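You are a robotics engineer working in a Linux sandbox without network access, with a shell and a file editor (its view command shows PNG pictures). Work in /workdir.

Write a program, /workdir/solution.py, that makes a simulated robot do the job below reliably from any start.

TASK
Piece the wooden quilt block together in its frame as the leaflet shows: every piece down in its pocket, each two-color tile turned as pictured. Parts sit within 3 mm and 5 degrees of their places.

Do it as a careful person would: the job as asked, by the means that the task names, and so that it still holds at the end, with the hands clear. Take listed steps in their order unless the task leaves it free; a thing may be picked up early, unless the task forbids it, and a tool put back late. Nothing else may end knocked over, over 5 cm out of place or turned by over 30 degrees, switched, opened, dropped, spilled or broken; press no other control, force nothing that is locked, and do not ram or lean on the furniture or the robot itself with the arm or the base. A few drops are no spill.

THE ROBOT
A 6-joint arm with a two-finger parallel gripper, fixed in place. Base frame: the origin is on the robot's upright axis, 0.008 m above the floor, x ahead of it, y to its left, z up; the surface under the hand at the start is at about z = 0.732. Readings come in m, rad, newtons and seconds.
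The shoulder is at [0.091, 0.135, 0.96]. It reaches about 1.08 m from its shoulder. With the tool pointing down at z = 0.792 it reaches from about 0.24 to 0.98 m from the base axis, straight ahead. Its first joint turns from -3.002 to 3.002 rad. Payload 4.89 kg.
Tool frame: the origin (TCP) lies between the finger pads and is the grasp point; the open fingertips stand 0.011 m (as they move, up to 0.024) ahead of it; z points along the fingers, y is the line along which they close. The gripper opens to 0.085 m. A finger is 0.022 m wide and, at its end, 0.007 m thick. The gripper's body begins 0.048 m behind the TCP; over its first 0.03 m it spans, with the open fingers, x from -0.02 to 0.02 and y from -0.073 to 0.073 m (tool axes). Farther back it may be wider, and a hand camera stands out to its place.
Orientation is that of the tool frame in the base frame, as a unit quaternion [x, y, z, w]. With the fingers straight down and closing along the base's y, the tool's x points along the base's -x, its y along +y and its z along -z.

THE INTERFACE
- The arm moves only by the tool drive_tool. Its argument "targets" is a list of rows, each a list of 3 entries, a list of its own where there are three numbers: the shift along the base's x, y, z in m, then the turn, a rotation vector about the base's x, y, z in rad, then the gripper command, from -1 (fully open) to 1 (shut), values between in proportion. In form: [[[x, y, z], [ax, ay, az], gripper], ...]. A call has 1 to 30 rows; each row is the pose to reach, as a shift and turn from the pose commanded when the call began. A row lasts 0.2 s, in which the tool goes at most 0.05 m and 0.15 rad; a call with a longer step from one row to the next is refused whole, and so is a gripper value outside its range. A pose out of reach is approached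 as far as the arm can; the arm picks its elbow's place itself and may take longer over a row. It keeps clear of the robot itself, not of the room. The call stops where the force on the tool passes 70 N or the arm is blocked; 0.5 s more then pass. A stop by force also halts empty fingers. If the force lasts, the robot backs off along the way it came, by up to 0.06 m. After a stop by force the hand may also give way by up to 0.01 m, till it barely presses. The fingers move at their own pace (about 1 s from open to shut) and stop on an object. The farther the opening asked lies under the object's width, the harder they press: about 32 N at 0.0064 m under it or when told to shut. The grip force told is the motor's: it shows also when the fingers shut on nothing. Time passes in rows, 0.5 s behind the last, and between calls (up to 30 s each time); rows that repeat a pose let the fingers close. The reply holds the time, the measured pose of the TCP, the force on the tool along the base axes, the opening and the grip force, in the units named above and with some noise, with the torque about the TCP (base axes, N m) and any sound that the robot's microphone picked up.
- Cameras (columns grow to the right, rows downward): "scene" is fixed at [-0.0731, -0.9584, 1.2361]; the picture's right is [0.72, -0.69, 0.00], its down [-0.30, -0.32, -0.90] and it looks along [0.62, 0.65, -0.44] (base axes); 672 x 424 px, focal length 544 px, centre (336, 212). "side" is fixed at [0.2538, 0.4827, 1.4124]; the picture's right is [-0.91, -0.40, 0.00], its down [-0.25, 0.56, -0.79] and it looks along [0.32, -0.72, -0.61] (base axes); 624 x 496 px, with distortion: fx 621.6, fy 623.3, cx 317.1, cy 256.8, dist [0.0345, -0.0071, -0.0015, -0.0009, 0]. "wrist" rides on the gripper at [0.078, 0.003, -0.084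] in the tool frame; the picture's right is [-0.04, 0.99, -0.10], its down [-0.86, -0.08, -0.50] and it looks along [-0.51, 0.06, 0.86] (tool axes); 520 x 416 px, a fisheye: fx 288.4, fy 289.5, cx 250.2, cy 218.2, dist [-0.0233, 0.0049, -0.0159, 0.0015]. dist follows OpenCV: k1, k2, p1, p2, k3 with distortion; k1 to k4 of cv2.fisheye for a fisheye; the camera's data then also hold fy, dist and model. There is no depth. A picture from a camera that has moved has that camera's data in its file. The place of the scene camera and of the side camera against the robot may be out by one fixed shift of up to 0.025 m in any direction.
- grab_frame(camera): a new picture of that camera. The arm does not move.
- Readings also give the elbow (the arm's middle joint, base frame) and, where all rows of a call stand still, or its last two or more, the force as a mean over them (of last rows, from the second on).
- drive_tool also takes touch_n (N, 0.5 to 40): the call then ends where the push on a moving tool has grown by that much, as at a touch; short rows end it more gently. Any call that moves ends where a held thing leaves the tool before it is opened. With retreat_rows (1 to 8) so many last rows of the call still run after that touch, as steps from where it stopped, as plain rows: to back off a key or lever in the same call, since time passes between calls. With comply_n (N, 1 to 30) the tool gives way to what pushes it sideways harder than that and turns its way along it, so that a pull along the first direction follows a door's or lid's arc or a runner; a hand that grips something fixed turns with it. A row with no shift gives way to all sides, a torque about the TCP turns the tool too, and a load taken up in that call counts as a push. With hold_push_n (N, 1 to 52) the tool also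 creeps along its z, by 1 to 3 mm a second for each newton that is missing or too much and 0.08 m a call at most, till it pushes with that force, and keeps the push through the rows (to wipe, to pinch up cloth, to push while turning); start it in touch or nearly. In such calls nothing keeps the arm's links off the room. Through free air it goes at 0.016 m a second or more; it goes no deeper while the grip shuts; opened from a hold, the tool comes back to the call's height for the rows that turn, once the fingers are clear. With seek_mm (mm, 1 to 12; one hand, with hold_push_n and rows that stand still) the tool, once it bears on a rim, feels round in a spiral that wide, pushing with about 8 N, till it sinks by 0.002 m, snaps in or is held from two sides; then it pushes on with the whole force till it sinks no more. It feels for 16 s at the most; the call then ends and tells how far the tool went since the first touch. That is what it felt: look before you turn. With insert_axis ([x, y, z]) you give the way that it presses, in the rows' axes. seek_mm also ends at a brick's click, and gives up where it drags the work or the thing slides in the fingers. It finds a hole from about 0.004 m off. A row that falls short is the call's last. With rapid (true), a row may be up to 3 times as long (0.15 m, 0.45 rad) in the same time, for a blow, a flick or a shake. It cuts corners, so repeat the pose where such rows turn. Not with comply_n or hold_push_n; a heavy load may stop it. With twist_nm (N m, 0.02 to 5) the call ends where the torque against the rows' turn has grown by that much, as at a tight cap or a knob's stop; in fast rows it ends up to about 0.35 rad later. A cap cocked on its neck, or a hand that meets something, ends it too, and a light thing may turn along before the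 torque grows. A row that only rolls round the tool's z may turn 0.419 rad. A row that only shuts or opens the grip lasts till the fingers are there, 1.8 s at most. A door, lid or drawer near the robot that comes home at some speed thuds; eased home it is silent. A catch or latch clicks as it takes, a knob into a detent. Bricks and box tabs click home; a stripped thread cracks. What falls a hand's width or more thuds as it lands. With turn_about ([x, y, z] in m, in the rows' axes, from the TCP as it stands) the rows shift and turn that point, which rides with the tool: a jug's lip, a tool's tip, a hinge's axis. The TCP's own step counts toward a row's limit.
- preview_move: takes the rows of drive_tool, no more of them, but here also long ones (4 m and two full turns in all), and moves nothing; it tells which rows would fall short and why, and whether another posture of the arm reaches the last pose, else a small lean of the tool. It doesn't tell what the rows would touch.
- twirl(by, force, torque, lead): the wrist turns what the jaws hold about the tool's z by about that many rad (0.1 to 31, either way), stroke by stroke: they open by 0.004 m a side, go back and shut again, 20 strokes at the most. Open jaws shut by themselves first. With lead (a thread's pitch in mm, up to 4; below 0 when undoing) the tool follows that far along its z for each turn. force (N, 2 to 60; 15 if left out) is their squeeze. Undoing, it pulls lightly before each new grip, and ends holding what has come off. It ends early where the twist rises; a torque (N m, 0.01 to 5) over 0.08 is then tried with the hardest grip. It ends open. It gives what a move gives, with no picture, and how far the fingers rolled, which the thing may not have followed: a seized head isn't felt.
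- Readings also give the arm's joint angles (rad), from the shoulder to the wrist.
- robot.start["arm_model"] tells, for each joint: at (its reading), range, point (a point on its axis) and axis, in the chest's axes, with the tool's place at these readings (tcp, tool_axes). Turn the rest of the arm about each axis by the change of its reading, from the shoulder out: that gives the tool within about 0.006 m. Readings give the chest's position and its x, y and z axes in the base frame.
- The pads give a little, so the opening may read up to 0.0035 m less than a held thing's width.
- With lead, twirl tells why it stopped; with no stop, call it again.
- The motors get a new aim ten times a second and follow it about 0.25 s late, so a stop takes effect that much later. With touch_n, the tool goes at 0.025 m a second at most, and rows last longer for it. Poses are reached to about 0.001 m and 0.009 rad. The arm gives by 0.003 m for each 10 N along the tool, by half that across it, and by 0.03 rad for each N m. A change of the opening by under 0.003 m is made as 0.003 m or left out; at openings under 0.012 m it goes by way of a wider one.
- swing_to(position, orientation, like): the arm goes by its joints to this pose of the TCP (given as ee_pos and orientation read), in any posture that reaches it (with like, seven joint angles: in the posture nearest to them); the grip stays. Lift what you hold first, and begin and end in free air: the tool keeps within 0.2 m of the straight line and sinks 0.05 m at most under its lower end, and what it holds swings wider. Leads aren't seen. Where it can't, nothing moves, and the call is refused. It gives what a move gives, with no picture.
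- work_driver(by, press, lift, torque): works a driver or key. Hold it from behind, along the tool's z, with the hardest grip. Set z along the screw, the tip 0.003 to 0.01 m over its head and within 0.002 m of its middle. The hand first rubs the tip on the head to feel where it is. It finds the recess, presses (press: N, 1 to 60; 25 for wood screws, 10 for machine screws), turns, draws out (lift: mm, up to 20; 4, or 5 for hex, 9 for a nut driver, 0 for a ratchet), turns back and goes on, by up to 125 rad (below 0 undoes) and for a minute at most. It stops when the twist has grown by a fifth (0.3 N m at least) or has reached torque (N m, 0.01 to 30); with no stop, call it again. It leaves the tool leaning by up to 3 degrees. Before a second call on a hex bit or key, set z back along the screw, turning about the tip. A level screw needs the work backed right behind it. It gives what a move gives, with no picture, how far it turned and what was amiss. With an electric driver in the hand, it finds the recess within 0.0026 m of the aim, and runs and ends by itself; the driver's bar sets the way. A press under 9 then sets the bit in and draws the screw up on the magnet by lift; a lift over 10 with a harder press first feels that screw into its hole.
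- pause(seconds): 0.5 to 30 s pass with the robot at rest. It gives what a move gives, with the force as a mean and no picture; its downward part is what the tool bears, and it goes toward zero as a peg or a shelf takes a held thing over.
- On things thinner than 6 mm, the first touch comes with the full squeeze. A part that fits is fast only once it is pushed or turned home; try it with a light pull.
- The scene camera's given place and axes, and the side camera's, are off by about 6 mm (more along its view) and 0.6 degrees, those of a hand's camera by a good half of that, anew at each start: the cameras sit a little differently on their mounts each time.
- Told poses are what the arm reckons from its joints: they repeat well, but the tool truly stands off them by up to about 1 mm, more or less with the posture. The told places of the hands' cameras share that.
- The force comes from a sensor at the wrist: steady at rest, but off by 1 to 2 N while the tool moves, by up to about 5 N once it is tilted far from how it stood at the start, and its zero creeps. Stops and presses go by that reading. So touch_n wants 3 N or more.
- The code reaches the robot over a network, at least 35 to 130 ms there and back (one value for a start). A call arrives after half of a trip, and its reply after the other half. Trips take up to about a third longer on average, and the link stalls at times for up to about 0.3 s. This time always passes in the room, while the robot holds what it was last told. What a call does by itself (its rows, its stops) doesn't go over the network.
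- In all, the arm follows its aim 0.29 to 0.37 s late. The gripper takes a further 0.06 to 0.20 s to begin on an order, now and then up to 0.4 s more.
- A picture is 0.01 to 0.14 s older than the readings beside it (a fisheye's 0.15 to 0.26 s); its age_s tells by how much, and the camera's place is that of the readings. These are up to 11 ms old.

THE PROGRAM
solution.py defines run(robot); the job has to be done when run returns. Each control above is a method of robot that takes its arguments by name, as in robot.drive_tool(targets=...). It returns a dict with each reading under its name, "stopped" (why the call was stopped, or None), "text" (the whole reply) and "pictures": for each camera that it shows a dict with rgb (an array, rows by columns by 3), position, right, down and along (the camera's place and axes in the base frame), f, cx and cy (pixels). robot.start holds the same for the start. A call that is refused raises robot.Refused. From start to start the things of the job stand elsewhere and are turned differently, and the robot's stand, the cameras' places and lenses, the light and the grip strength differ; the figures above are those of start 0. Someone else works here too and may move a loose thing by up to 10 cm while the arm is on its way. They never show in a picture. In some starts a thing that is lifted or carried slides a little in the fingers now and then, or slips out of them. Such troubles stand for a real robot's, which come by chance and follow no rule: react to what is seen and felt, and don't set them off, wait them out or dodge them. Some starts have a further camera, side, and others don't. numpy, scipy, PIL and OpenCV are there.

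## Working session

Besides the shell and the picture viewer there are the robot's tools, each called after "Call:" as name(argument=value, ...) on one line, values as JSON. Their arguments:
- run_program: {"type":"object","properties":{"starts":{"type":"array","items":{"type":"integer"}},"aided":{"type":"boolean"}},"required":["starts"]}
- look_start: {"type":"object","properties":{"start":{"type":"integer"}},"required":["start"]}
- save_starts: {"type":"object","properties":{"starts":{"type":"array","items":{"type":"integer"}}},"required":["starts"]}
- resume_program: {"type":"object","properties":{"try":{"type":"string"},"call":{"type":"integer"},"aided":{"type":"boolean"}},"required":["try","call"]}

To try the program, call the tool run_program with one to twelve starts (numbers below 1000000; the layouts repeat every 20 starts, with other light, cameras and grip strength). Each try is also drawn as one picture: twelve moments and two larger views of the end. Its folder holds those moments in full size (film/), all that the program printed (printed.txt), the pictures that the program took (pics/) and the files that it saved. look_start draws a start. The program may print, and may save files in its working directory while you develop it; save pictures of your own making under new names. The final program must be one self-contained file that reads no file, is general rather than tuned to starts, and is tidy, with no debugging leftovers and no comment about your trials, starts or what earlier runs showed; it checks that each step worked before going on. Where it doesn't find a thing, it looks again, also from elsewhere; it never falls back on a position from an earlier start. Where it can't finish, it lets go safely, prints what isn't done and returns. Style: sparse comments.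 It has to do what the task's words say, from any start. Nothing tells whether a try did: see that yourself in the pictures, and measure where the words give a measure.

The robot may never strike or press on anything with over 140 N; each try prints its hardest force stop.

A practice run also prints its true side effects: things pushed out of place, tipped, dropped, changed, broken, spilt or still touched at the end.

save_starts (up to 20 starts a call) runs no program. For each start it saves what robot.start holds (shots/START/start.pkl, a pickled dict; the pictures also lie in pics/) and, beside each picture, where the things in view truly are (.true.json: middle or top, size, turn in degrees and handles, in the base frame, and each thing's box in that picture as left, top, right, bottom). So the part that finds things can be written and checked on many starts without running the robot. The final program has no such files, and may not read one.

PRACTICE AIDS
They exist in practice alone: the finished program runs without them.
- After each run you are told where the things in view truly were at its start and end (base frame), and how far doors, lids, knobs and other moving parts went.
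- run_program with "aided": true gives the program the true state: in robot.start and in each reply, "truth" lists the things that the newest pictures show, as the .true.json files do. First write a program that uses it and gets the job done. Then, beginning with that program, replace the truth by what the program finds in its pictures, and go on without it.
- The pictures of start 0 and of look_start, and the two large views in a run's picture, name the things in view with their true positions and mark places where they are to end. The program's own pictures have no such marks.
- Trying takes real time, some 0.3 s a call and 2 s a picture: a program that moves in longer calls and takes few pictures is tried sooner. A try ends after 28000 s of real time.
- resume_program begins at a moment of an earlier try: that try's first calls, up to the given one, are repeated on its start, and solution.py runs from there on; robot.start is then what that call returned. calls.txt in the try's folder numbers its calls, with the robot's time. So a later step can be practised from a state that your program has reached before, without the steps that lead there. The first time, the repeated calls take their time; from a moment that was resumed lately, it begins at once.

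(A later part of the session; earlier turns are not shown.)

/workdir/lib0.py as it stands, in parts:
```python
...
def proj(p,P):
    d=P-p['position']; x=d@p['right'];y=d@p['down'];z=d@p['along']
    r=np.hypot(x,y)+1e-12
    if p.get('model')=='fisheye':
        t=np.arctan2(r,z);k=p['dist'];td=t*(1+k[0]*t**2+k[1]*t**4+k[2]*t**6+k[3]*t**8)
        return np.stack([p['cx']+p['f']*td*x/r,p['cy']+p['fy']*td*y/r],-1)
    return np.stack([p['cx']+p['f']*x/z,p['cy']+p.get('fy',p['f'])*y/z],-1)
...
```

View /tmp/a.png

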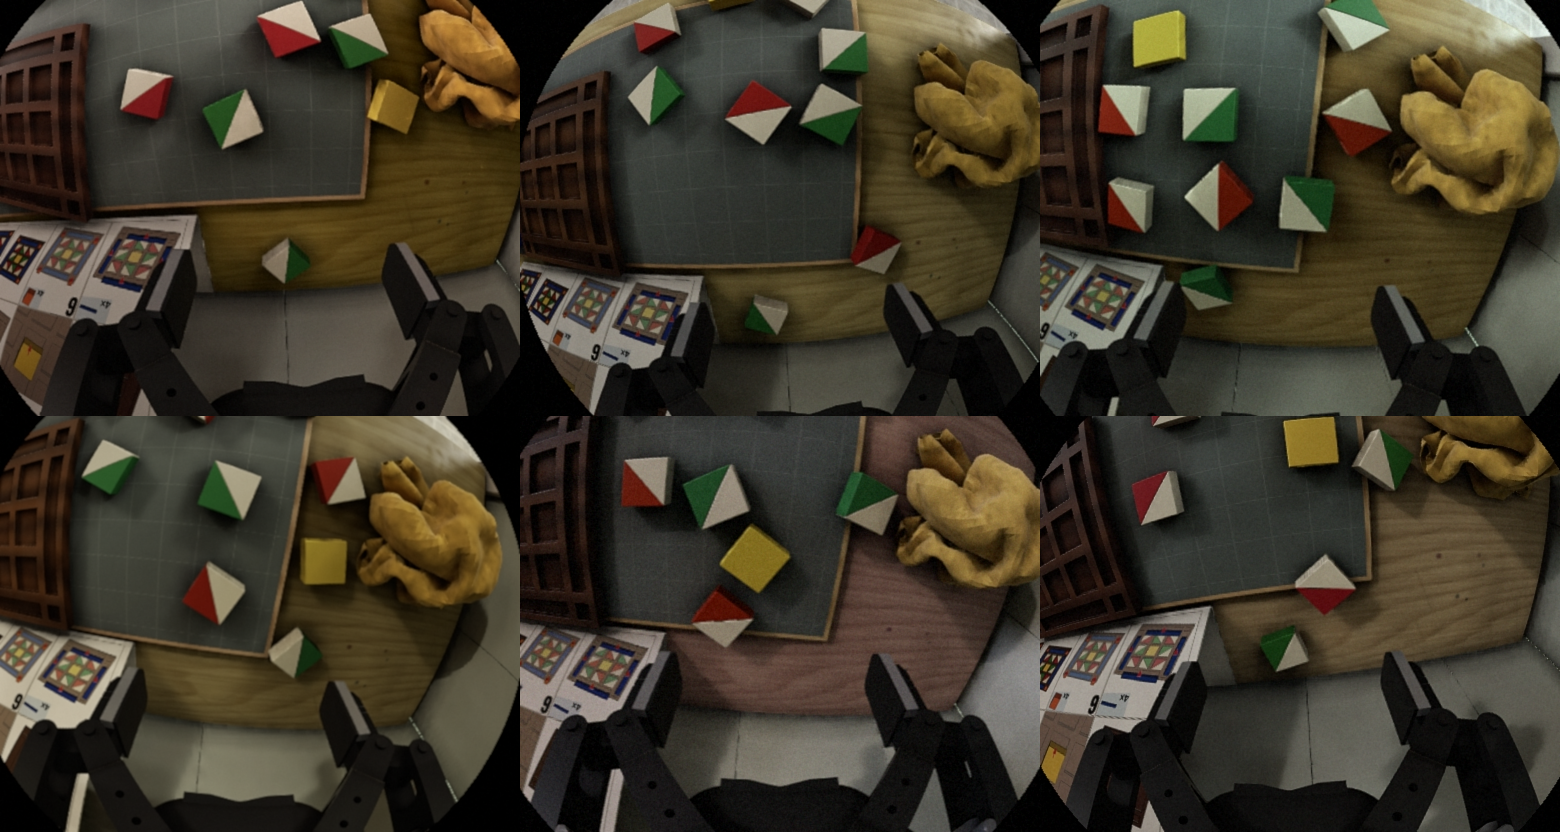

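View /tmp/b.png

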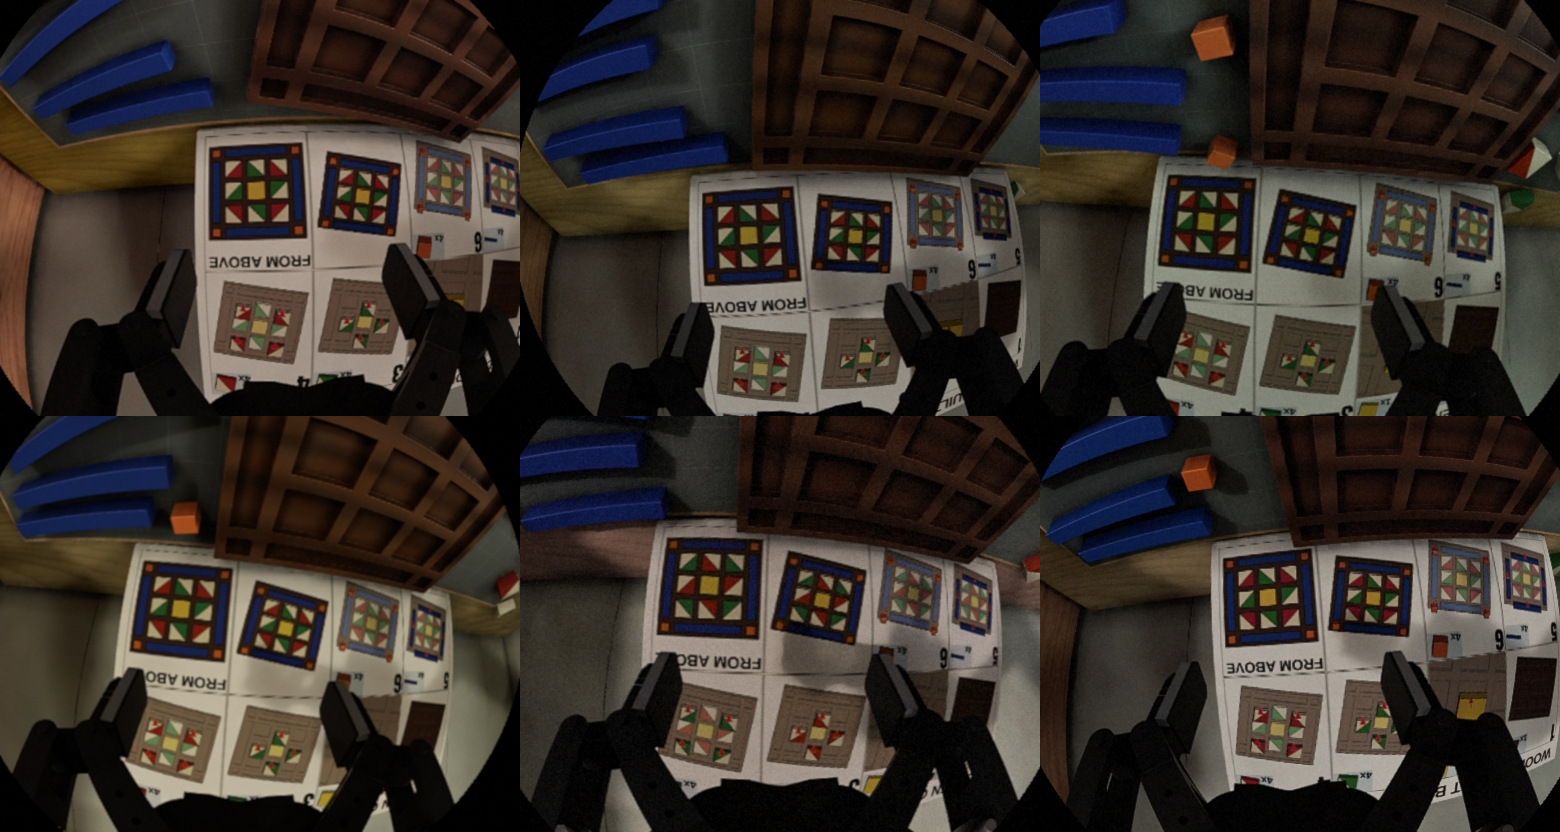

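```bash
mkdir -p /workdir/src; cd /workdir; cat > src/a_geom.py <<'E'
"""Pieces a wooden quilt block together in its frame, as the leaflet behind it shows."""
import itertools

import cv2
import numpy as np
from scipy import ndimage
from scipy.spatial.transform import Rotation

# Proportions of the set in m; one scale factor for all of them is measured on the frame.
FRAME_HALF = 0.124
PITCH = 0.058
BORDER = 0.104
TILE = 0.044
BAR = 0.020
STRIP = 0.160
THICK = 0.019
PLAY = 0.0007
POCKET_DEPTH = 0.006
BENCH_Z = 0.732

MAX_GAP = 0.085
UP = np.array([0.0, 0.0, 1.0])
DOWN = np.diag([-1.0, 1.0, -1.0])
CORNERS = np.array(list(itertools.product((-1.0, 1.0), repeat=3)))
SQUARE = np.array([[1.0, 1.0], [-1.0, 1.0], [-1.0, -1.0], [1.0, -1.0]])


def rot(vector):
    return cv2.Rodrigues(np.asarray(vector, float))[0]


def rot_z(angle):
    return rot([0.0, 0.0, angle])


def rotvec(matrix):
    return Rotation.from_matrix(matrix).as_rotvec()


def unit(v):
    return v / (np.linalg.norm(v, axis=-1, keepdims=True) + 1e-12)


def wrap(angle, period=2 * np.pi):
    return (angle + period / 2) % period - period / 2


def tip_reach(gap):
    """How far the fingertips stand ahead of the TCP; they swing on an arc."""
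    return np.sqrt(0.0571 ** 2 - (gap / 2 - 0.006) ** 2) - 0.0328


class Box:
    def __init__(self, centre, axes, half):
        self.centre = np.array(centre, float)
        self.axes = np.array(axes, float)
        self.half = np.array(half, float)

    def world(self, points):
        return np.asarray(points) @ self.axes.T + self.centre

    def local(self, points):
        return (np.asarray(points) - self.centre) @ self.axes

    def corners(self):
        return self.world(CORNERS * self.half)

    def distance(self, points):
        q = np.abs(self.local(points)) - self.half
        return np.linalg.norm(np.maximum(q, 0), axis=-1) + np.minimum(q.max(-1), 0)

    def hides(self, eye, points, margin=0.0):
        origin = self.local(eye)
        way = self.local(points) - origin
        way = np.where(np.abs(way) < 1e-9, 1e-9, way)
        a, b = (-self.half - margin - origin) / way, (self.half + margin - origin) / way
        enter, leave = np.minimum(a, b).max(-1), np.maximum(a, b).min(-1)
        return (enter < leave) & (enter < 1) & (leave > 0)


def finger_boxes(position, axes, gap):
    tip, inner = tip_reach(gap), gap / 2
    spans = [((-0.04, -0.045, -0.14), (0.04, 0.045, -0.058))]
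    for side in (-1, 1):
        spans += [((-0.011, side * inner, tip - 0.04), (0.011, side * (inner + 0.008), tip)),
                  ((-0.009, side * inner, tip - 0.04), (0.009, side * (inner + 0.015), tip - 0.015)),
                  ((-0.018, side * inner, -0.09), (0.018, side * (inner + 0.033), tip - 0.038)),
                  ((-0.018, side * inner, -0.09), (0.018, side * 0.073, tip - 0.052))]
    return [Box(position + axes @ np.add(a, b) / 2, axes, np.abs(np.subtract(b, a)) / 2) for a, b in spans]


class View:
    """A picture with its camera; `mount` corrects the told camera pose."""

    def __init__(self, picture, mount=np.zeros(6), hand=None):
        self.rgb = np.asarray(picture["rgb"], np.float32)
        self.told_eye = np.array(picture["position"], float)
        u, _, vt = np.linalg.svd(np.array([picture[k] for k in ("right", "down", "along")], float).T)
        self.told_axes = u @ vt
        self.focal = np.array([picture["f"], picture.get("fy", picture["f"])], float)
        self.middle = np.array([picture["cx"], picture["cy"]], float)
        self.dist = np.array(picture.get("dist", np.zeros(5)), float)
        self.fisheye = picture.get("model") == "fisheye"
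        self.hand = hand
        self.blockers = finger_boxes(*hand) if hand else []
        self.remount(mount)

    def remount(self, mount):
        self.eye = self.told_eye + self.told_axes @ mount[:3]
        self.axes = self.told_axes @ rot(mount[3:])

    def bend(self, t):
        k, t2 = self.dist, t * t
        if self.fisheye:
            return 1 + t2 * (k[0] + t2 * (k[1] + t2 * (k[2] + t2 * k[3])))
        return 1 + t2 * (k[0] + t2 * k[1])

    def project(self, points):
        d = (points - self.eye) @ self.axes
        r = np.hypot(d[..., 0], d[..., 1]) + 1e-12
        t = np.arctan2(r, d[..., 2]) if self.fisheye else r / np.maximum(d[..., 2], 1e-3)
        return self.middle + self.focal * d[..., :2] * (t * self.bend(np.minimum(t, 1.2)) / r)[..., None]

    def rays(self, pixels):
        m = (np.asarray(pixels, float) - self.middle) / self.focal
        bent = t = np.linalg.norm(m, axis=-1) + 1e-12
        for _ in range(8):
            t = bent / self.bend(np.minimum(t, 1.2))
        angle = t if self.fisheye else np.arctan(t)
        d = np.concatenate([m * (np.sin(angle) / bent)[..., None], np.cos(angle)[..., None]], -1)
        return d @ self.axes.T

    def on_level(self, pixels, z):
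        d = self.rays(pixels)
        return self.eye + d * ((z - self.eye[2]) / np.minimum(d[..., 2], -1e-3))[..., None]

    def sees(self, points, others=(), margin=0.002):
        pixels = self.project(points)
        ok = ((pixels > 4) & (pixels < np.array(self.rgb.shape[1::-1]) - 5)).all(-1)
        if self.fisheye:
            ok &= unit(points - self.eye) @ self.axes[:, 2] > np.cos(0.93)
        for box in itertools.chain(self.blockers, others):
            ok &= ~box.hides(self.eye, points, margin)
        return ok

    def sample(self, pixels, image=None):
        image = self.rgb if image is None else image
        flat = np.asarray(pixels, np.float32).reshape(-1, 2)
        n = len(flat)
        grid = np.resize(flat, (n // 512 + 1, 512, 2))
        out = cv2.remap(image, grid, None, cv2.INTER_LINEAR, borderMode=cv2.BORDER_REPLICATE)
        return out.reshape((-1,) + image.shape[2:])[:n].reshape(pixels.shape[:-1] + image.shape[2:])

    def colour_at(self, points):
        return self.sample(self.project(points))


def trace_edges(view, points, spans, reach, darker=None):
    """Looks up to `reach` px across short model edges (point +- span) for the edge in the picture.

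    `darker` gives the side on which the picture has to get darker, where that is known.
    Returns the pixels found, the edges' normals and their contrast.
    """
    line = view.project(points[:, None] + np.linspace(-0.85, 0.85, 7)[:, None] * spans[:, None])
    along = unit(line[:, -1] - line[:, 0])
    normal = np.stack([-along[:, 1], along[:, 0]], -1)
    steps = np.arange(-reach - 3, reach + 3.01, 0.5)
    profile = view.sample(line[:, :, None] + steps[:, None] * normal[:, None, None]).mean(1)
    profile = (profile / 255) ** GAMMA * 255
    slope = 2 * ndimage.gaussian_filter1d(profile, 1.4, axis=1, order=1, mode="nearest")
    strength = np.linalg.norm(slope, axis=-1)
    if darker is not None:
        side = np.sign(((view.project(points + 0.001 * darker) - line[:, 3]) * normal).sum(-1))
        known = np.abs(darker).sum(-1) > 0
        strength[known] = np.maximum(-side[:, None] * (slope @ [0.8, 0.5, 0.3]), 0)[known]
    mid = strength[:, 1:-1]
    peak = (mid >= strength[:, :-2]) & (mid > strength[:, 2:]) & (np.abs(steps[1:-1]) <= reach)
    best = np.argmax(peak * mid * np.exp(-0.5 * (steps[1:-1] / (0.7 * reach)) ** 2), 1)
    rows = np.arange(len(points))
    a, b, c = (strength[rows, best + k] for k in range(3))
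    shift = steps[best + 1] + 0.25 * np.clip((a - c) / np.minimum(a - 2 * b + c, -1e-6), -1, 1)
    return line[:, 3] + shift[:, None] * normal, normal, b * peak[rows, best]


GAMMA = 1.0


def robust_fit(residuals, start, spread, softness, centre=None, rounds=3):
    """Gauss-Newton with Cauchy weights on pixel residuals and a Gaussian prior (centre, spread)."""
    x = np.array(start, float)
    centre = x.copy() if centre is None else centre
    for _ in range(rounds):
        r = residuals(x)
        jac = np.stack([(residuals(x + 1e-5 * e) - r) / 1e-5 for e in np.eye(len(x))], 1)
        step = np.zeros(len(x))
        for _ in range(4):
            weight = 1 / (softness ** 2 + (r + jac @ step) ** 2)
            information = (jac.T * weight) @ jac + np.diag(spread ** -2.0)
            step = -np.linalg.solve(information, (jac.T * weight) @ r + (x - centre) / spread ** 2)
        x = x + step
    return x, np.sqrt(np.diag(np.linalg.inv(information)))


def hsv(rgb):
    out = cv2.cvtColor(np.asarray(rgb, np.float32).reshape(-1, 1, 3), cv2.COLOR_RGB2HSV).reshape(np.shape(rgb))
    return np.where(out[..., 0] > 300, out[..., 0] - 360, out[..., 0]), out[..., 1], out[..., 2]


def level_grid(low, high, z, step):
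    x, y = np.meshgrid(np.arange(low[0], high[0], step), np.arange(low[1], high[1], step), indexing="ij")
    return np.stack([x, y, np.full_like(x, z)], -1)


E
cat > src/b_frame.py <<'E'
def pocket_table():
    """Pockets by (i, j), i counting away from the robot and j to its left: middle and half size."""
    middle = {-2: -BORDER, -1: -PITCH, 0: 0.0, 1: PITCH, 2: BORDER}
    sizes = {key: (TILE, TILE) for key in itertools.product((-1, 0, 1), repeat=2)}
    sizes.update({key: (BAR, BAR) for key in itertools.product((-2, 2), repeat=2)})
    sizes.update({(-2, 0): (BAR, STRIP), (2, 0): (BAR, STRIP), (0, -2): (STRIP, BAR), (0, 2): (STRIP, BAR)})
    return {(i, j): (np.array([middle[i], middle[j]]), np.array(size) / 2) for (i, j), size in sizes.items()}


POCKETS = pocket_table()


def frame_edges():
    """Short stretches of the frame's top edges: middles, half spans, sides that drop off, and owners."""
    outlines = [(key, middle, half + PLAY, -1) for key, (middle, half) in POCKETS.items()]
    outlines.append((None, np.zeros(2), np.full(2, FRAME_HALF), 1))
    points, spans, drops, owners = [], [], [], []
    for key, middle, half, outward in outlines:
        for axis, side in itertools.product((0, 1), (-1, 1)):
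            across, along = np.eye(3)[axis], np.eye(3)[1 - axis]
            length = half[1 - axis] - 0.002
            count = max(3, int(round(length / 0.004)))
            for t in (2 * np.arange(count) + 1) / count - 1:
                points.append(np.append(middle, 0) + side * half[axis] * across + t * length * along)
                spans.append(along * length / count)
                drops.append(side * outward * across)
                owners.append(key)
    return np.array(points), np.array(spans), np.array(drops), owners


EDGE_POINTS, EDGE_SPANS, EDGE_DROPS, EDGE_OWNERS = frame_edges()


class Frame:
    """The frame's top face; pose holds x, y, z, yaw and the scale of the set."""

    def __init__(self, pose):
        self.pose = np.array(pose, float)
        self.centre, self.yaw, self.scale = self.pose[:3], self.pose[3], self.pose[4]
        self.axes = rot_z(self.yaw)
        self.top = self.pose[2]
        self.foot = self.top - THICK * self.scale

    def world(self, points):
        return self.scale * np.asarray(points) @ self.axes.T + self.centre

    def beside(self, offset):
        return self.centre + self.axes @ np.asarray(offset, float)

    def box(self):
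        return Box(self.world([0, 0, -THICK / 2]), self.axes, self.scale * np.array([FRAME_HALF, FRAME_HALF, THICK / 2]))

    def seat(self, key):
        """The room that a piece takes up when it is down in this pocket."""
        middle, half = POCKETS[key]
        return Box(self.world(np.append(middle, THICK / 2 - POCKET_DEPTH)), self.axes,
                   self.scale * np.append(half, THICK / 2))


def find_frame(view, z, scales):
    """Matches the frame's lattice against the picture laid flat at height z. Returns (score, frame)."""
    step, radius = 0.003, 70
    grid = level_grid((0.0, -0.95), (1.15, 0.75), z, step)
    seen = view.sees(grid)
    flat = view.sample(view.project(grid), cv2.GaussianBlur(view.rgb, (0, 0), 0.8))
    red, green, blue = np.moveaxis(flat + 4, -1, 0)
    brown = np.clip((red / green - 1.1) / 0.25, 0, 1) * (red > blue) * np.clip((150 - red) / 40, 0, 1)
    brown = np.where(seen, brown, 0.4).astype(np.float32)
    ridge = np.log(red) - cv2.GaussianBlur(np.log(red), (0, 0), 3)
    ridge = (np.clip(ridge / 0.2, -1, 1) * seen).astype(np.float32)
    patch = level_grid((-radius * step,) * 2, ((radius + 0.5) * step,) * 2, 0, step)
    best = (-np.inf, None)
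    for scale, yaw in itertools.product(scales, np.radians(np.arange(-45, 45, 3))):
        local = (patch @ rot_z(yaw))[..., :2] / scale
        out = np.abs(local).max(-1) - FRAME_HALF
        depth = np.max([(half - np.abs(local - middle)).min(-1) for middle, half in POCKETS.values()], 0)
        ribs, ring, rims = (out < 0) & (depth < 0), (out > 0.003) & (out < 0.018), (depth > 0) & (depth < 0.008)
        score = sum(cv2.matchTemplate(image, (ribs / ribs.sum() - other / other.sum()).astype(np.float32), cv2.TM_CCORR)
                    for image, other in ((brown, ring), (ridge, rims)))
        i, j = np.unravel_index(np.argmax(score), score.shape)
        if score[i, j] > best[0]:
            best = (score[i, j], Frame([*grid[i + radius, j + radius], yaw, scale]))
    return best


def frame_marks(view, frame, reach, filled=(), others=(), near=None):
    """Finds the frame's visible edges in a view: model points, pixels, normals and the count looked for."""
    points, drops = frame.world(EDGE_POINTS), EDGE_DROPS @ frame.axes.T
    outer = np.array([key is None for key in EDGE_OWNERS])
    use = np.array([key not in filled for key in EDGE_OWNERS])
    facing = (unit(view.eye - points) * drops).sum(-1)
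    use &= (facing < -0.01) | ((facing > 0.3) & ~outer & CREASE)
    if near is not None:
        use &= near.distance(points) < 0.07
    use[use] = view.sees(points[use], [frame.seat(key) for key in filled] + list(others))
    if not use.any():
        return np.zeros((0, 3)), np.zeros((0, 2)), np.zeros((0, 2)), 0
    pixels, normals, contrast = trace_edges(view, points[use], frame.scale * EDGE_SPANS[use] @ frame.axes.T, reach,
                                            (drops * ~outer[:, None])[use])
    normals *= np.sign(((view.project(points + 0.001 * drops) - view.project(points))[use] * normals).sum(-1))[:, None]
    good = contrast > 1.0
    return EDGE_POINTS[use][good], pixels[good], normals[good], use.sum()

CREASE = False

def mark_errors(view, frame, marks):
    points, pixels, normals, _ = marks
    return ((view.project(frame.world(points)) - pixels) * normals).sum(-1)


def fit_frame(view, frame, spread, reaches, **scene):
    """Refines the frame in one view. Returns it with the share of its edges that were found in place."""
    prior = frame.pose
    for reach in reaches:
        marks = frame_marks(view, frame, reach, **scene)
        if len(marks[0]) < 8:
            return frame, 0.0
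        pose, _ = robust_fit(lambda x: mark_errors(view, Frame(x), marks), frame.pose, np.array(spread),
                             0.2 * reach, prior, 2)
        frame = Frame(pose)
    return frame, np.sum(np.abs(mark_errors(view, frame, marks)) < 0.8) / marks[3]


def calibrate(views, frame, mount, reaches):
    """Fits the frame and the hand camera's mount to views from several sides."""
    def residuals(x):
        for view in views:
            view.remount(x[5:11])
        return np.concatenate([mark_errors(view, Frame(x[:5]), m) for view, m in zip(views, marks)]) + x[11]

    x = np.concatenate([frame.pose, mount, [0.0]])
    prior = np.concatenate([frame.pose, np.zeros(7)])
    spread = np.array([0.05, 0.05, 0.05, 0.2, 0.2] + [0.001] * 3 + [0.002] * 3 + [0.5])
    for reach in reaches:
        marks = [frame_marks(view, Frame(x[:5]), reach) for view in views]
        x, _ = robust_fit(residuals, x, spread, 0.2 * reach, prior, 2)
        errors = residuals(x)
    print('bias', x[11].round(2), [(len(m[0]), np.median(np.abs(mark_errors(v, Frame(x[:5]), m) + x[11])).round(2).item()) for v, m in zip(views, marks)])
    return Frame(x[:5]), x[5:11], np.sum(np.abs(errors) < 1.0) / sum(m[3] for m in marks)


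E
cat > dev.py <<'E'
import glob,pickle,time,sys
src=''.join(open(f).read() for f in sorted(glob.glob('/workdir/src/[a-y]_*.py')))
open('/tmp/core.py','w').write(src)
sys.path.insert(0,'/tmp')
import core
from core import *
np.set_printoptions(precision=4,suppress=True,linewidth=170)
def load(path):
    L=pickle.load(open(path+'/log.pkl','rb'))
    out=[]
    for tag,r,g in L:
        out.append((tag,View(g['pictures']['wrist'],hand=(np.array(r['ee_pos']),Rotation.from_quat(r['orientation']).as_matrix(),r['finger_gap']))))
    return L,out
def save(name,ims,cols=3):
    ims=[np.clip(i,0,255).astype(np.uint8) for i in ims]
    while len(ims)%cols: ims.append(ims[0]*0)
    cv2.imwrite(name,np.vstack([np.hstack(ims[i:i+cols]) for i in range(0,len(ims),cols)])[...,::-1])
E
cat > t1.py <<'E'
from dev import *
res={}
for s in (22,3,5,12,16,19):
    L,V=load(f'runs/004_start{s}')
    F=L[0][1]['truth'][0]
    t=time.time()
    sc,fr=find_frame(V[1][1],BENCH_Z+0.032,(0.9,0.95,1,1.05,1.1))
    print('==',s,F['centre'][:2],F['foot_top_z'][1],F['yaw'],F['size'][0]/.248,'| coarse',sc,fr.pose,time.time()-t)
    fr,q=fit_frame(V[1][1],fr,[.02,.02,1e-5,.1,.1],(5,3,2))
    vs=[V[1][1]];m=np.zeros(6)
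    cal=[v for t,v in V if t=='cal']
    for v in cal:
        v.remount(m); vs.append(v)
        import io,contextlib
        with contextlib.redirect_stdout(io.StringIO()): fr,m,q=calibrate(vs,fr,m,(10,6,3))
    fr,m,q=calibrate(vs,fr,m,(3,2,2))
    print(fr.pose,np.degrees(fr.yaw),m*1000,q,time.time()-t)
    print(np.array([(fit_frame(v,fr,[.02,.02,.02,.1,1e-6],(3,2,2))[0].pose-fr.pose)[:4]*1000 for v in vs]).round(2).T)
    res[s]=(fr.pose,m)
pickle.dump(res,open('/tmp/cal.pkl','wb'))
E
python t1.py
```

```text
== 22 [0.508, -0.093] 0.761 -102.0 0.9233870967741936 | coarse 2.0888195 [ 0.501  -0.092   0.764  -0.2094  0.9   ] 3.3462650775909424
bias 0.13 [(272, 0.16), (255, 0.23), (183, 0.32), (203, 1.07), (192, 0.18), (217, 0.84), (245, 1.23)]
[ 0.5041 -0.0877  0.7618 -0.1915  0.9226] -10.971096132957804 [  1.9711   0.8249   3.6572  -1.6755  12.003  -13.3677] 0.6748994830557151 3.864549398422241
[[-0.17  0.09 -0.1  -0.71 -0.01  0.09  0.09]
 [-0.26 -0.03  0.29  1.25 -0.18 -1.26 -0.4 ]
 [ 0.62  0.64  0.04  0.45  0.18  2.64 -2.32]
 [-0.38  0.03  0.13 -0.02 -0.45 -0.16 -1.03]]
== 3 [0.647, -0.146] 0.758 -98.0 0.9879032258064516 | coarse 2.2007225 [ 0.642  -0.146   0.764  -0.1571  0.95  ] 3.377060651779175
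bias 0.14 [(269, 0.35), (236, 0.41), (262, 0.25), (272, 0.28), (227, 0.16), (268, 0.3), (244, 0.29)]
[ 0.6466 -0.1472  0.7588 -0.1245  0.9827] -7.1333740595033 [-3.4471  0.7243 -2.0021  1.3636  5.9688 -7.0917] 0.9870713884204609 3.919999837875366
[[-0.93  0.2  -0.19  0.01  0.04 -0.14 -0.07]
 [ 0.31 -0.52 -0.03  0.18  0.01  0.11  0.23]
 [ 1.24  0.59 -0.02  0.41  0.21 -0.23  0.78]
 [ 0.76  1.26 -0.36  0.15  0.36  1.54 -0.78]]
== 5 [0.613, -0.252] 0.763 88.0 1.0564516129032258 | coarse 2.1535938 [ 0.612  -0.254   0.764  -0.0524  1.05  ] 3.897331714630127
bias -0.01 [(267, 0.22), (232, 0.24), (242, 0.17), (245, 0.21), (185, 0.16), (238, 0.18), (240, 0.27)]
[ 0.6127 -0.252   0.7628 -0.0302  1.0589] -1.7311563103976533 [ 0.9901  0.9408 -1.8819  0.6675  0.3957 -3.3455] 0.9315151515151515 4.545671463012695
[[-0.06 -0.15  0.01  0.01  0.07  0.02 -0.09]
 [-0.23  0.16  0.01 -0.02 -0.03  0.08  0.17]
 [-0.23  0.   -0.08  0.05 -0.01 -0.11  0.27]
 [ 0.66  0.2  -0.41  0.69 -0.42  1.46 -1.13]]
== 12 [0.653, -0.282] 0.763 -93.0 1.0120967741935485 | coarse 2.2209039 [ 0.657  -0.278   0.764  -0.0524  1.    ] 3.4723715782165527
bias 0.09 [(255, 0.14), (264, 0.14), (238, 0.16), (261, 0.19), (186, 0.24), (257, 0.12), (257, 0.17)]
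[ 0.6539 -0.2822  0.7628 -0.0561  1.0122] -3.215545071395568 [-3.428  -2.6575 -2.0372  3.115   2.794  -7.8447] 0.9872832369942196 4.127165794372559
[[-0.05  0.02 -0.09 -0.11  0.24  0.02 -0.04]
 [-0.22  0.03 -0.11  0.11  0.07  0.01 -0.01]
 [ 0.61  0.08  0.1   0.28  0.09  0.05  0.18]
 [ 0.13  1.05 -0.27  0.18 -0.6   0.41 -0.11]]
== 16 [0.5, -0.255] 0.773 -95.0 1.0483870967741935 | coarse 2.0609803 [ 0.501  -0.257   0.764  -0.1047  1.05  ] 3.774761438369751
bias 0.11 [(266, 0.16), (230, 0.15), (205, 0.17), (219, 0.22), (143, 0.23), (218, 0.12), (202, 0.19)]
[ 0.4996 -0.2551  0.7726 -0.0856  1.0448] -4.904304389923718 [ 0.0678  1.6134 -0.8207 -3.9711  2.7454 -1.0052] 0.9811574697173621 4.5764546394348145
[[ 0.    0.01 -0.01 -0.15  0.11  0.01 -0.14]
 [-0.18  0.06 -0.16  0.03  0.15  0.05  0.03]
 [ 0.6   0.13  0.17  0.26  0.16  0.06  0.36]
 [ 0.03  0.51 -0.34  0.89 -0.01  0.68 -0.62]]
== 19 [0.548, -0.191] 0.757 -84.0 0.9879032258064516 | coarse 2.3424206 [ 0.543  -0.191   0.764   0.1047  0.95  ] 4.1750757694244385
bias -0.03 [(267, 0.14), (270, 0.14), (257, 0.18), (229, 0.2), (174, 0.13), (253, 0.21), (254, 0.16)]
[ 0.5475 -0.1901  0.7564  0.1148  0.9878] 6.5790282227973 [ 1.3801  1.3757  0.3595  2.0632 -0.2167  3.1861] 0.9947214076246335 4.9929492473602295
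[[-0.   -0.06  0.07 -0.01  0.01 -0.12  0.02]
 [-0.09 -0.01 -0.02 -0.1   0.16 -0.16 -0.06]
 [-0.15 -0.15  0.08 -0.37  0.07  0.32 -0.16]
 [-0.26 -0.05  0.4  -0.21 -0.38  0.25  0.28]]
```

```bash
cd /workdir; python - <<'E'
s=open('src/b_frame.py').read()
a=s.index('def find_frame');b=s.index('def frame_marks')
s=s[:a]+'''def find_frame(view, near=None):
    """Matches the frame's lattice against the picture laid flat, anywhere or close to `near`: (score, frame)."""
    if near is None:
        step, scales, yaws = 0.003, np.arange(0.88, 1.13, 0.06), np.radians(np.arange(-44, 45, 4))
        grid = level_grid((0.0, -0.95), (1.15, 0.75), BENCH_Z + 1.5 * THICK, step)
    else:
        step, scales, yaws = 0.002, near.scale * np.arange(0.955, 1.05, 0.015), near.yaw + np.radians([-1.5, 0, 1.5])
        grid = level_grid(near.centre - 0.2, near.centre + 0.2, near.top, step)
    seen = view.sees(grid)
    flat = view.sample(view.project(grid), cv2.GaussianBlur(view.rgb, (0, 0), 0.8))
    red, green, blue = np.moveaxis(flat + 4, -1, 0)
    brown = np.clip((red / green - 1.1) / 0.25, 0, 1) * (red > blue) * np.clip((150 - red) / 40, 0, 1)
    brown = np.where(seen, brown, 0.4).astype(np.float32)
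    ridge = np.log(red) - cv2.GaussianBlur(np.log(red), (0, 0), 0.009 / step)
    ridge = (np.clip(ridge / 0.2, -1, 1) * seen).astype(np.float32)
    radius = int((0.21 if near is None else 0.18) / step)
    patch = level_grid((-radius * step,) * 2, ((radius + 0.5) * step,) * 2, 0, step)
    best = (-np.inf, None)
    for scale, yaw in itertools.product(scales, yaws):
        x, y = np.moveaxis((patch @ rot_z(yaw))[..., :2] / scale, -1, 0)
        out = np.maximum(np.abs(x), np.abs(y)) - FRAME_HALF
        depth = np.max([np.minimum(h[0] - np.abs(x - m[0]), h[1] - np.abs(y - m[1])) for m, h in POCKETS.values()], 0)
        ribs, ring, rims = (out < 0) & (depth < 0), (out > 0.003) & (out < 0.018), (depth > 0) & (depth < 0.008)
        score = sum(cv2.matchTemplate(image, np.float32(ribs / ribs.sum() - other / other.sum()), cv2.TM_CCORR)
                    for image, other in ((brown, ring), (ridge, rims)))
        i, j = np.unravel_index(np.argmax(score), score.shape)
        if score[i, j] > best[0]:
            best = (score[i, j], Frame([*grid[i + radius, j + radius], yaw, scale]))
    return best


'''+s[b:]
a=s.index('def calibrate')
s=s[:a]+'''def calibrate(views, frame):
    """Fits the frame and the hand camera's mount to views from several sides: (frame, mount, share in place)."""
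    def residuals(x):
        for view in views:
            view.remount(x[5:11])
        return np.concatenate([mark_errors(view, Frame(x[:5]), m) for view, m in zip(views, marks)]) + x[11]

    marks = []
    for view in views:
        alone, _ = fit_frame(view, find_frame(view, frame)[1], (0.02, 0.02, 0.02, 0.1, 1e-4), (6, 4, 3))
        marks.append(frame_marks(view, alone, 3))
    x = prior = np.concatenate([frame.pose, np.zeros(7)])
    spread = np.array([0.05, 0.05, 0.05, 0.2, 0.2] + [0.001] * 3 + [0.002] * 3 + [0.5])
    for softness in (8, 2):
        x, _ = robust_fit(residuals, x, 4 * spread, softness, prior)
    for reach in (3, 2, 2):
        marks = [frame_marks(view, Frame(x[:5]), reach) for view in views]
        x, _ = robust_fit(residuals, x, spread, 0.2 * reach, prior, 2)
    residuals(x)
    frame = Frame(x[:5])
    print('bias', x[11].round(2), [(len(m[0]), np.median(np.abs(mark_errors(v, Frame(x[:5]), m) + x[11])).round(2).item()) for v, m in zip(views, marks)])
    return frame, x[5:11], [np.sum(np.abs(mark_errors(v, frame, m)) < 1) / max(m[3], 1) for v, m in zip(views, marks)]


'''
open('src/b_frame.py','w').write(s)
E
cat > t1.py <<'E'
from dev import *
res={}
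for s in (22,3,5,12,16,19):
    L,V=load(f'runs/004_start{s}')
    F=L[0][1]['truth'][0]
    t=time.time()
    sc,fr=find_frame(V[1][1])
    print('==',s,F['centre'][:2],F['foot_top_z'][1],F['yaw'],F['size'][0]/.248,'| coarse',sc,fr.pose,time.time()-t)
    fr,q=fit_frame(V[1][1],find_frame(V[1][1],fr)[1],[.02,.02,1e-5,.1,.1],(5,3,2))
    vs=[V[1][1]]+[v for t,v in V if t=='cal']
    fr,m,q=calibrate(vs[:2],fr)
    print(fr.pose)
    for v in vs: v.remount(np.zeros(6))
    fr,m,q=calibrate(vs,fr)
    print(fr.pose,np.degrees(fr.yaw),m*1000,np.round(q,2),time.time()-t)
    print(np.array([(fit_frame(v,fr,[.02,.02,.02,.1,1e-6],(3,2,2))[0].pose-fr.pose)[:4]*1000 for v in vs]).round(2).T)
    res[s]=(fr.pose,m)
pickle.dump(res,open('/tmp/cal.pkl','wb'))
E
python t1.py
cat > t2.py <<'E'
from dev import *
import json
for s in range(40):
    st=pickle.load(open(f'shots/{s}/start.pkl','rb'))
    F=json.load(open(f'shots/{s}/pics/000_scene.true.json'))['things'][0]
    o=[]
    for c in ('scene',):
        sc,fr=find_frame(View(st['pictures'][c]))
        o.append(f"{sc:.2f} {np.linalg.norm(fr.centre[:2]-F['centre'][:2]):.3f}")
    print(s,o,end='; ')
E
python t2.py
```

```text
== 22 [0.508, -0.093] 0.761 -102.0 0.9233870967741936 | coarse 2.2766232 [ 0.504  -0.092   0.7605 -0.2094  0.94  ] 1.0419785976409912
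bias 0.17 [(272, 0.13), (242, 0.11)]
[ 0.5017 -0.0903  0.766  -0.2078  0.9202]
bias 0.18 [(268, 0.16), (244, 0.21), (243, 0.18), (250, 0.19), (177, 0.15), (243, 0.17), (239, 0.21)]
[ 0.5083 -0.0935  0.7608 -0.1997  0.9242] -11.44077052277529 [-3.1505  4.0845  6.5135 -1.4669 10.1484 -5.6342] [0.99 0.98 1.   1.   0.99 0.98 0.99] 3.2037012577056885
[[-0.11  0.12 -0.02 -0.01 -0.08 -0.06  0.08]
 [-0.19  0.02 -0.09  0.04  0.03 -0.05  0.02]
 [ 0.5   0.66  0.12  0.09  0.3   0.37  0.21]
 [-0.24  0.07  0.31 -0.01 -0.25  0.72 -0.75]]
== 3 [0.647, -0.146] 0.758 -98.0 0.9879032258064516 | coarse 1.9971936 [ 0.645  -0.146   0.7605 -0.1396  1.    ] 1.4156088829040527
bias -0.15 [(270, 0.24), (234, 0.2)]
[ 0.649  -0.1463  0.7568 -0.134   0.9905]
bias 0.14 [(269, 0.35), (236, 0.41), (262, 0.25), (272, 0.27), (227, 0.16), (268, 0.3), (244, 0.29)]
[ 0.6466 -0.1472  0.7588 -0.1245  0.9826] -7.134110349771933 [-3.4486  0.7253 -1.9993  1.3664  5.9763 -7.0814] [0.98 0.97 1.   0.99 1.   0.98 0.98] 3.8314132690429688
[[-0.93  0.2  -0.19  0.01  0.04 -0.14 -0.07]
 [ 0.31 -0.52 -0.03  0.18  0.01  0.11  0.23]
 [ 1.25  0.59 -0.02  0.41  0.2  -0.23  0.78]
 [ 0.77  1.27 -0.35  0.16  0.37  1.55 -0.78]]
== 5 [0.613, -0.252] 0.763 88.0 1.0564516129032258 | coarse 2.026711 [ 0.612  -0.254   0.7605  0.      1.06  ] 0.9487407207489014
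bias 0.0 [(268, 0.2), (234, 0.19)]
[ 0.6118 -0.2523  0.7612 -0.0315  1.0555]
bias -0.01 [(267, 0.22), (232, 0.24), (242, 0.17), (245, 0.21), (185, 0.16), (238, 0.18), (240, 0.27)]
[ 0.6127 -0.252   0.7628 -0.0302  1.0589] -1.7311577952930195 [ 0.9905  0.9408 -1.8809  0.6672  0.3942 -3.3463] [0.94 0.92 0.98 0.92 0.95 0.94 0.86] 3.0485856533050537
[[-0.06 -0.15  0.01  0.01  0.07  0.02 -0.09]
 [-0.23  0.16  0.01 -0.02 -0.03  0.08  0.17]
 [-0.23  0.   -0.08  0.05 -0.01 -0.11  0.26]
 [ 0.66  0.2  -0.41  0.69 -0.42  1.46 -1.11]]
== 12 [0.653, -0.282] 0.763 -93.0 1.0120967741935485 | coarse 2.0770206 [ 0.657  -0.278   0.7605 -0.0698  1.    ] 1.324605941772461
bias -0.01 [(256, 0.13), (257, 0.12)]
[ 0.6575 -0.2787  0.7612 -0.0624  1.0173]
bias 0.08 [(255, 0.14), (265, 0.14), (238, 0.16), (261, 0.19), (190, 0.25), (259, 0.12), (256, 0.18)]
[ 0.6539 -0.2822  0.7628 -0.0561  1.012 ] -3.2143979211370155 [-3.4265 -2.6548 -2.0127  3.1347  2.7867 -7.867 ] [0.95 0.99 1.   1.   0.98 1.   1.  ] 3.760179042816162
[[-0.06  0.02 -0.08 -0.11  0.24  0.02 -0.04]
 [-0.22  0.03 -0.11  0.11  0.08  0.01 -0.01]
 [ 0.62  0.08  0.09  0.27  0.08  0.04  0.17]
 [ 0.13  1.05 -0.3   0.18 -0.6   0.41 -0.12]]
== 16 [0.5, -0.255] 0.773 -95.0 1.0483870967741935 | coarse 2.0870037 [ 0.501  -0.257   0.7605 -0.0698  1.06  ] 1.452049970626831
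bias 0.03 [(267, 0.15), (235, 0.16)]
[ 0.499  -0.2551  0.7703 -0.0857  1.0491]
bias 0.11 [(266, 0.16), (230, 0.15), (205, 0.17), (219, 0.22), (143, 0.23), (218, 0.12), (202, 0.19)]
[ 0.4996 -0.2551  0.7726 -0.0856  1.0448] -4.904192171879173 [ 0.068   1.6134 -0.8208 -3.971   2.7442 -1.0059] [0.99 0.99 0.99 1.   0.98 0.97 1.  ] 3.902421712875366
[[ 0.    0.01 -0.01 -0.15  0.11  0.01 -0.14]
 [-0.18  0.06 -0.16  0.03  0.15  0.05  0.03]
 [ 0.6   0.13  0.17  0.26  0.16  0.06  0.36]
 [ 0.03  0.51 -0.34  0.88 -0.01  0.68 -0.62]]
== 19 [0.548, -0.191] 0.757 -84.0 0.9879032258064516 | coarse 1.9135271 [ 0.546  -0.191   0.7605  0.1396  1.    ] 0.9805715084075928
bias -0.05 [(269, 0.13), (271, 0.11)]
[ 0.5461 -0.1912  0.7557  0.1181  0.9886]
bias -0.03 [(267, 0.14), (270, 0.15), (257, 0.19), (229, 0.2), (174, 0.13), (253, 0.21), (254, 0.16)]
[ 0.5475 -0.1901  0.7564  0.1148  0.9878] 6.579311962735203 [ 1.3803  1.3756  0.3598  2.0637 -0.2177  3.1802] [1.   1.   0.98 1.   0.99 1.   1.  ] 3.1663718223571777
[[-0.   -0.06  0.07 -0.01  0.01 -0.12  0.02]
 [-0.09 -0.01 -0.02 -0.1   0.16 -0.16 -0.06]
 [-0.14 -0.15  0.08 -0.37  0.07  0.32 -0.16]
 [-0.25 -0.05  0.4  -0.21 -0.38  0.25  0.28]]
0 ['1.32 0.016']; 1 ['1.39 0.034']; 2 ['1.38 0.041']; 3 ['1.50 0.017']; 4 ['1.39 0.016']; 5 ['1.43 0.017']; 6 ['1.66 0.020']; 7 ['1.42 0.036']; 8 ['1.83 0.027']; 9 ['1.27 0.017']; 10 ['1.45 0.018']; 11 ['1.23 0.097']; 12 ['1.31 0.011']; 13 ['1.28 0.024']; 14 ['1.58 0.048']; 15 ['1.45 0.022']; 16 ['1.44 0.021']; 17 ['1.45 0.030']; 18 ['1.28 0.030']; 19 ['1.55 0.027']; 20 ['1.50 0.047']; 21 ['1.32 0.015']; 22 ['1.30 0.038']; 23 ['1.47 0.010']; 24 ['1.37 0.014']; 25 ['0.96 0.027']; 26 ['1.25 0.110']; 27 ['1.27 0.022']; 28 ['1.32 0.032']; 29 ['1.41 0.033']; 30 ['1.70 0.060']; 31 ['1.56 0.052']; 32 ['1.62 0.018'];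 33 ['1.21 0.012']; 34 ['1.29 0.028']; 35 ['1.24 0.035']; 36 ['1.38 0.035']; 37 ['1.68 0.030']; 38 ['1.50 0.031']; 39 ['1.96 0.011']; 
```

```bash
cd /workdir; cat > t3.py <<'E'
from dev import *
res=pickle.load(open('/tmp/cal.pkl','rb'))
for s in (22,3,5,12,16,19):
  for gam in (1.0,2.2):
    core.GAMMA=gam
    L,V=load(f'runs/004_start{s}')
    views=[V[1][1]]+[v for t,v in V if t=='cal']
    pose,m=res[s]
    f0,c0,d0=views[0].focal.copy(),views[0].middle.copy(),views[0].dist.copy()
    def resid(x):
        out=[]
        for v,mk in zip(views,marks):
            v.remount(x[5:11]); v.focal=f0*(1+x[12]+np.array([1,-1])*x[13]); v.middle=c0+100*x[14:16]; v.dist=d0+[x[16],0,0,0]
            P=mk[0]; idx=[np.argmin(np.abs(EDGE_POINTS-p).sum(1)) for p in P] if len(mk)<5 else mk[4]
            if len(mk)<5: mk.append(idx)
            inner=np.array([EDGE_OWNERS[i] is not None for i in idx])
            out.append(mark_errors(v,Frame(x[:5]),(P-x[17]*EDGE_DROPS[idx]*inner[:,None],mk[1],mk[2],0))+np.where(inner,x[11],x[18]))
        return np.concatenate(out)
    x=np.concatenate([pose,m,np.zeros(8)]); prior=x.copy(); prior[5:]=0
    sp=np.array([0.05, 0.05, 0.05, 0.2, 0.2] + [0.002] * 3 + [0.005] * 3 + [0.5,.01,.01,.02,.02,.02,.001,.5])
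    for v in views:
        v.remount(m)
        if gam>1: v.rgb=v.rgb*3
    for it in range(3):
        marks=[list(frame_marks(v,Frame(x[:5]),2)) for v in views]
        x,sd=robust_fit(resid,x,sp,.4,prior,2)
    print(s,gam,'scale %.4f (%.4f) z %.4f'%(x[4],L[0][1]['truth'][0]['size'][0]/.248,x[2]),(x[5:11]*1000).round(1),'bias %.2f %.2f'%(x[11],x[18]),'f',(x[12:14]*100).round(2),'c',(x[14:16]*100).round(2),'k %.4f play %.2f'%(x[16],(x[17]+PLAY)*1000),'res %.3f'%np.median(np.abs(resid(x))))
E
python t3.py
```

```text
22 1.0 scale 0.9223 (0.9234) z 0.7608 [-3.4  4.3  6.  -3.9  7.1 -6.5] bias -0.03 -0.11 f [0.54 0.02] c [-1.16  0.95] k -0.0000 play 0.51 res 0.175
22 2.2 scale 0.9216 (0.9234) z 0.7609 [-3.2  4.3  6.  -4.   7.5 -6.9] bias -0.36 -0.19 f [0.59 0.01] c [-0.91  0.97] k -0.0006 play 0.54 res 0.187
3 1.0 scale 0.9771 (0.9879) z 0.7586 [-3.6  0.6 -2.9 -3.7  8.2 -8.4] bias -0.15 -0.14 f [ 1.24 -0.04] c [0.47 0.98] k -0.0053 play 0.46 res 0.257
3 2.2 scale 0.9766 (0.9879) z 0.7588 [-3.5  0.7 -3.1 -3.7  6.4 -9. ] bias -0.60 -0.22 f [ 1.42 -0.06] c [0.02 1.18] k -0.0063 play 0.39 res 0.268
5 1.0 scale 1.0553 (1.0565) z 0.7627 [ 0.9  1.  -2.  -1.2 -3.8 -3.8] bias -0.35 -0.11 f [ 0.54 -0.  ] c [-1.21  0.54] k -0.0035 play 0.42 res 0.196
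5 2.2 scale 1.0547 (1.0565) z 0.7628 [ 0.8  1.  -2.  -4.4 -4.1 -3.7] bias -0.57 -0.30 f [ 0.55 -0.03] c [-1.4   1.37] k -0.0032 play 0.49 res 0.214
12 1.0 scale 1.0091 (1.0121) z 0.7627 [-3.4 -2.7 -2.5 -0.   6.8 -8.4] bias 0.01 -0.08 f [ 0.64 -0.  ] c [1.07 0.76] k -0.0022 play 0.60 res 0.156
12 2.2 scale 1.0091 (1.0121) z 0.7628 [-3.3 -2.6 -2.6 -1.8  7.1 -8.3] bias -0.45 -0.23 f [ 0.74 -0.03] c [1.2  1.39] k -0.0034 play 0.54 res 0.174
16 1.0 scale 1.0435 (1.0484) z 0.7725 [ 0.1  1.7 -1.4 -6.1  5.7 -1. ] bias 0.06 -0.06 f [ 0.41 -0.  ] c [0.83 0.73] k -0.0002 play 0.64 res 0.167
16 2.2 scale 1.0417 (1.0484) z 0.7727 [-0.   2.  -1.4 -5.7  6.5 -1.9] bias -0.52 -0.20 f [ 0.67 -0.02] c [0.88 0.98] k -0.0029 play 0.48 res 0.200
19 1.0 scale 0.9888 (0.9879) z 0.7564 [1.5 1.5 0.2 2.6 1.5 4.3] bias -0.22 -0.23 f [0.11 0.02] c [ 0.58 -0.01] k -0.0016 play 0.54 res 0.158
19 2.2 scale 0.9880 (0.9879) z 0.7565 [ 1.3  1.7 -0.1  1.2  1.9  3.3] bias -0.67 -0.26 f [ 0.31 -0.02] c [0.52 0.63] k -0.0023 play 0.43 res 0.165
```

```bash
cd /workdir; cat > t4.py <<'E'
from dev import *
for s in (22,3,5,12,16,19):
    L,V=load(f'runs/004_start{s}')
    out=[]
    for ch in (0,2):
        A=[];b=[]
        for t,v in V[1:]:
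            im=cv2.GaussianBlur(v.rgb,(0,0),1.0)
            h,sat,val=hsv(cv2.GaussianBlur(v.rgb,(0,0),2.5)+8)
            neutral=cv2.erode((sat<0.25).astype(np.uint8),np.ones((11,11)))>0
            G=im[...,1];X=im[...,ch]
            bl=lambda a:cv2.GaussianBlur(a,(0,0),5)
            gain=(bl(X*G)-bl(X)*bl(G))/(bl(G*G)-bl(G)**2+1)
            d=(X-bl(X))/np.maximum(gain,.3)-(G-bl(G))
            gy,gx=np.gradient(G); yy,xx=np.mgrid[:416,:520]
            m=neutral&(np.hypot(gx,gy)>6)&(np.hypot(xx-260,yy-208)<230)
            A.append(np.stack([gx*(xx-260)+gy*(yy-208),gx,gy],-1)[m]);b.append(-d[m])
        out.append(np.linalg.lstsq(np.vstack(A),np.hstack(b),rcond=None)[0]*[100,1,1])
    print(s,out)
L,V=load(f'runs/004_start3')
res=pickle.load(open('/tmp/cal.pkl','rb'));pose,m=res[3]
ims=[]
for k in (5,6):
    v=V[k][1];v.remount(m);fr=Frame(pose);mk=frame_marks(v,fr,2);e=mark_errors(v,fr,mk)
    im=cv2.resize(v.rgb*1.8,None,fx=1.5,fy=1.5)
    for p,n,r in zip(mk[1],mk[2],e):
        cv2.line(im,tuple((p*1.5).astype(int)),tuple((p*1.5-n*r*20).astype(int)),(0,255,0)); cv2.circle(im,tuple((p*1.5).astype(int)),1,(255,255,255))
    ims.append(im)
save('/tmp/a.png',ims,2)
E
python t4.py
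```

```text
22 [array([-0.0009,  0.0008,  0.0003]), array([ 0.0007, -0.0053, -0.0075])]
3 [array([-0.0047, -0.005 ,  0.0053]), array([-0.0001, -0.01  , -0.0136])]
5 [array([-0.0012, -0.002 , -0.0001]), array([-0.0019, -0.0055, -0.0061])]
12 [array([-0.0012,  0.0014,  0.0019]), array([ 0.0007, -0.0048, -0.0205])]
16 [array([0.0006, 0.007 , 0.0022]), array([-0.0001, -0.0111, -0.0156])]
19 [array([-0.0019,  0.004 ,  0.0042]), array([ 0.0007, -0.0088, -0.0104])]
```

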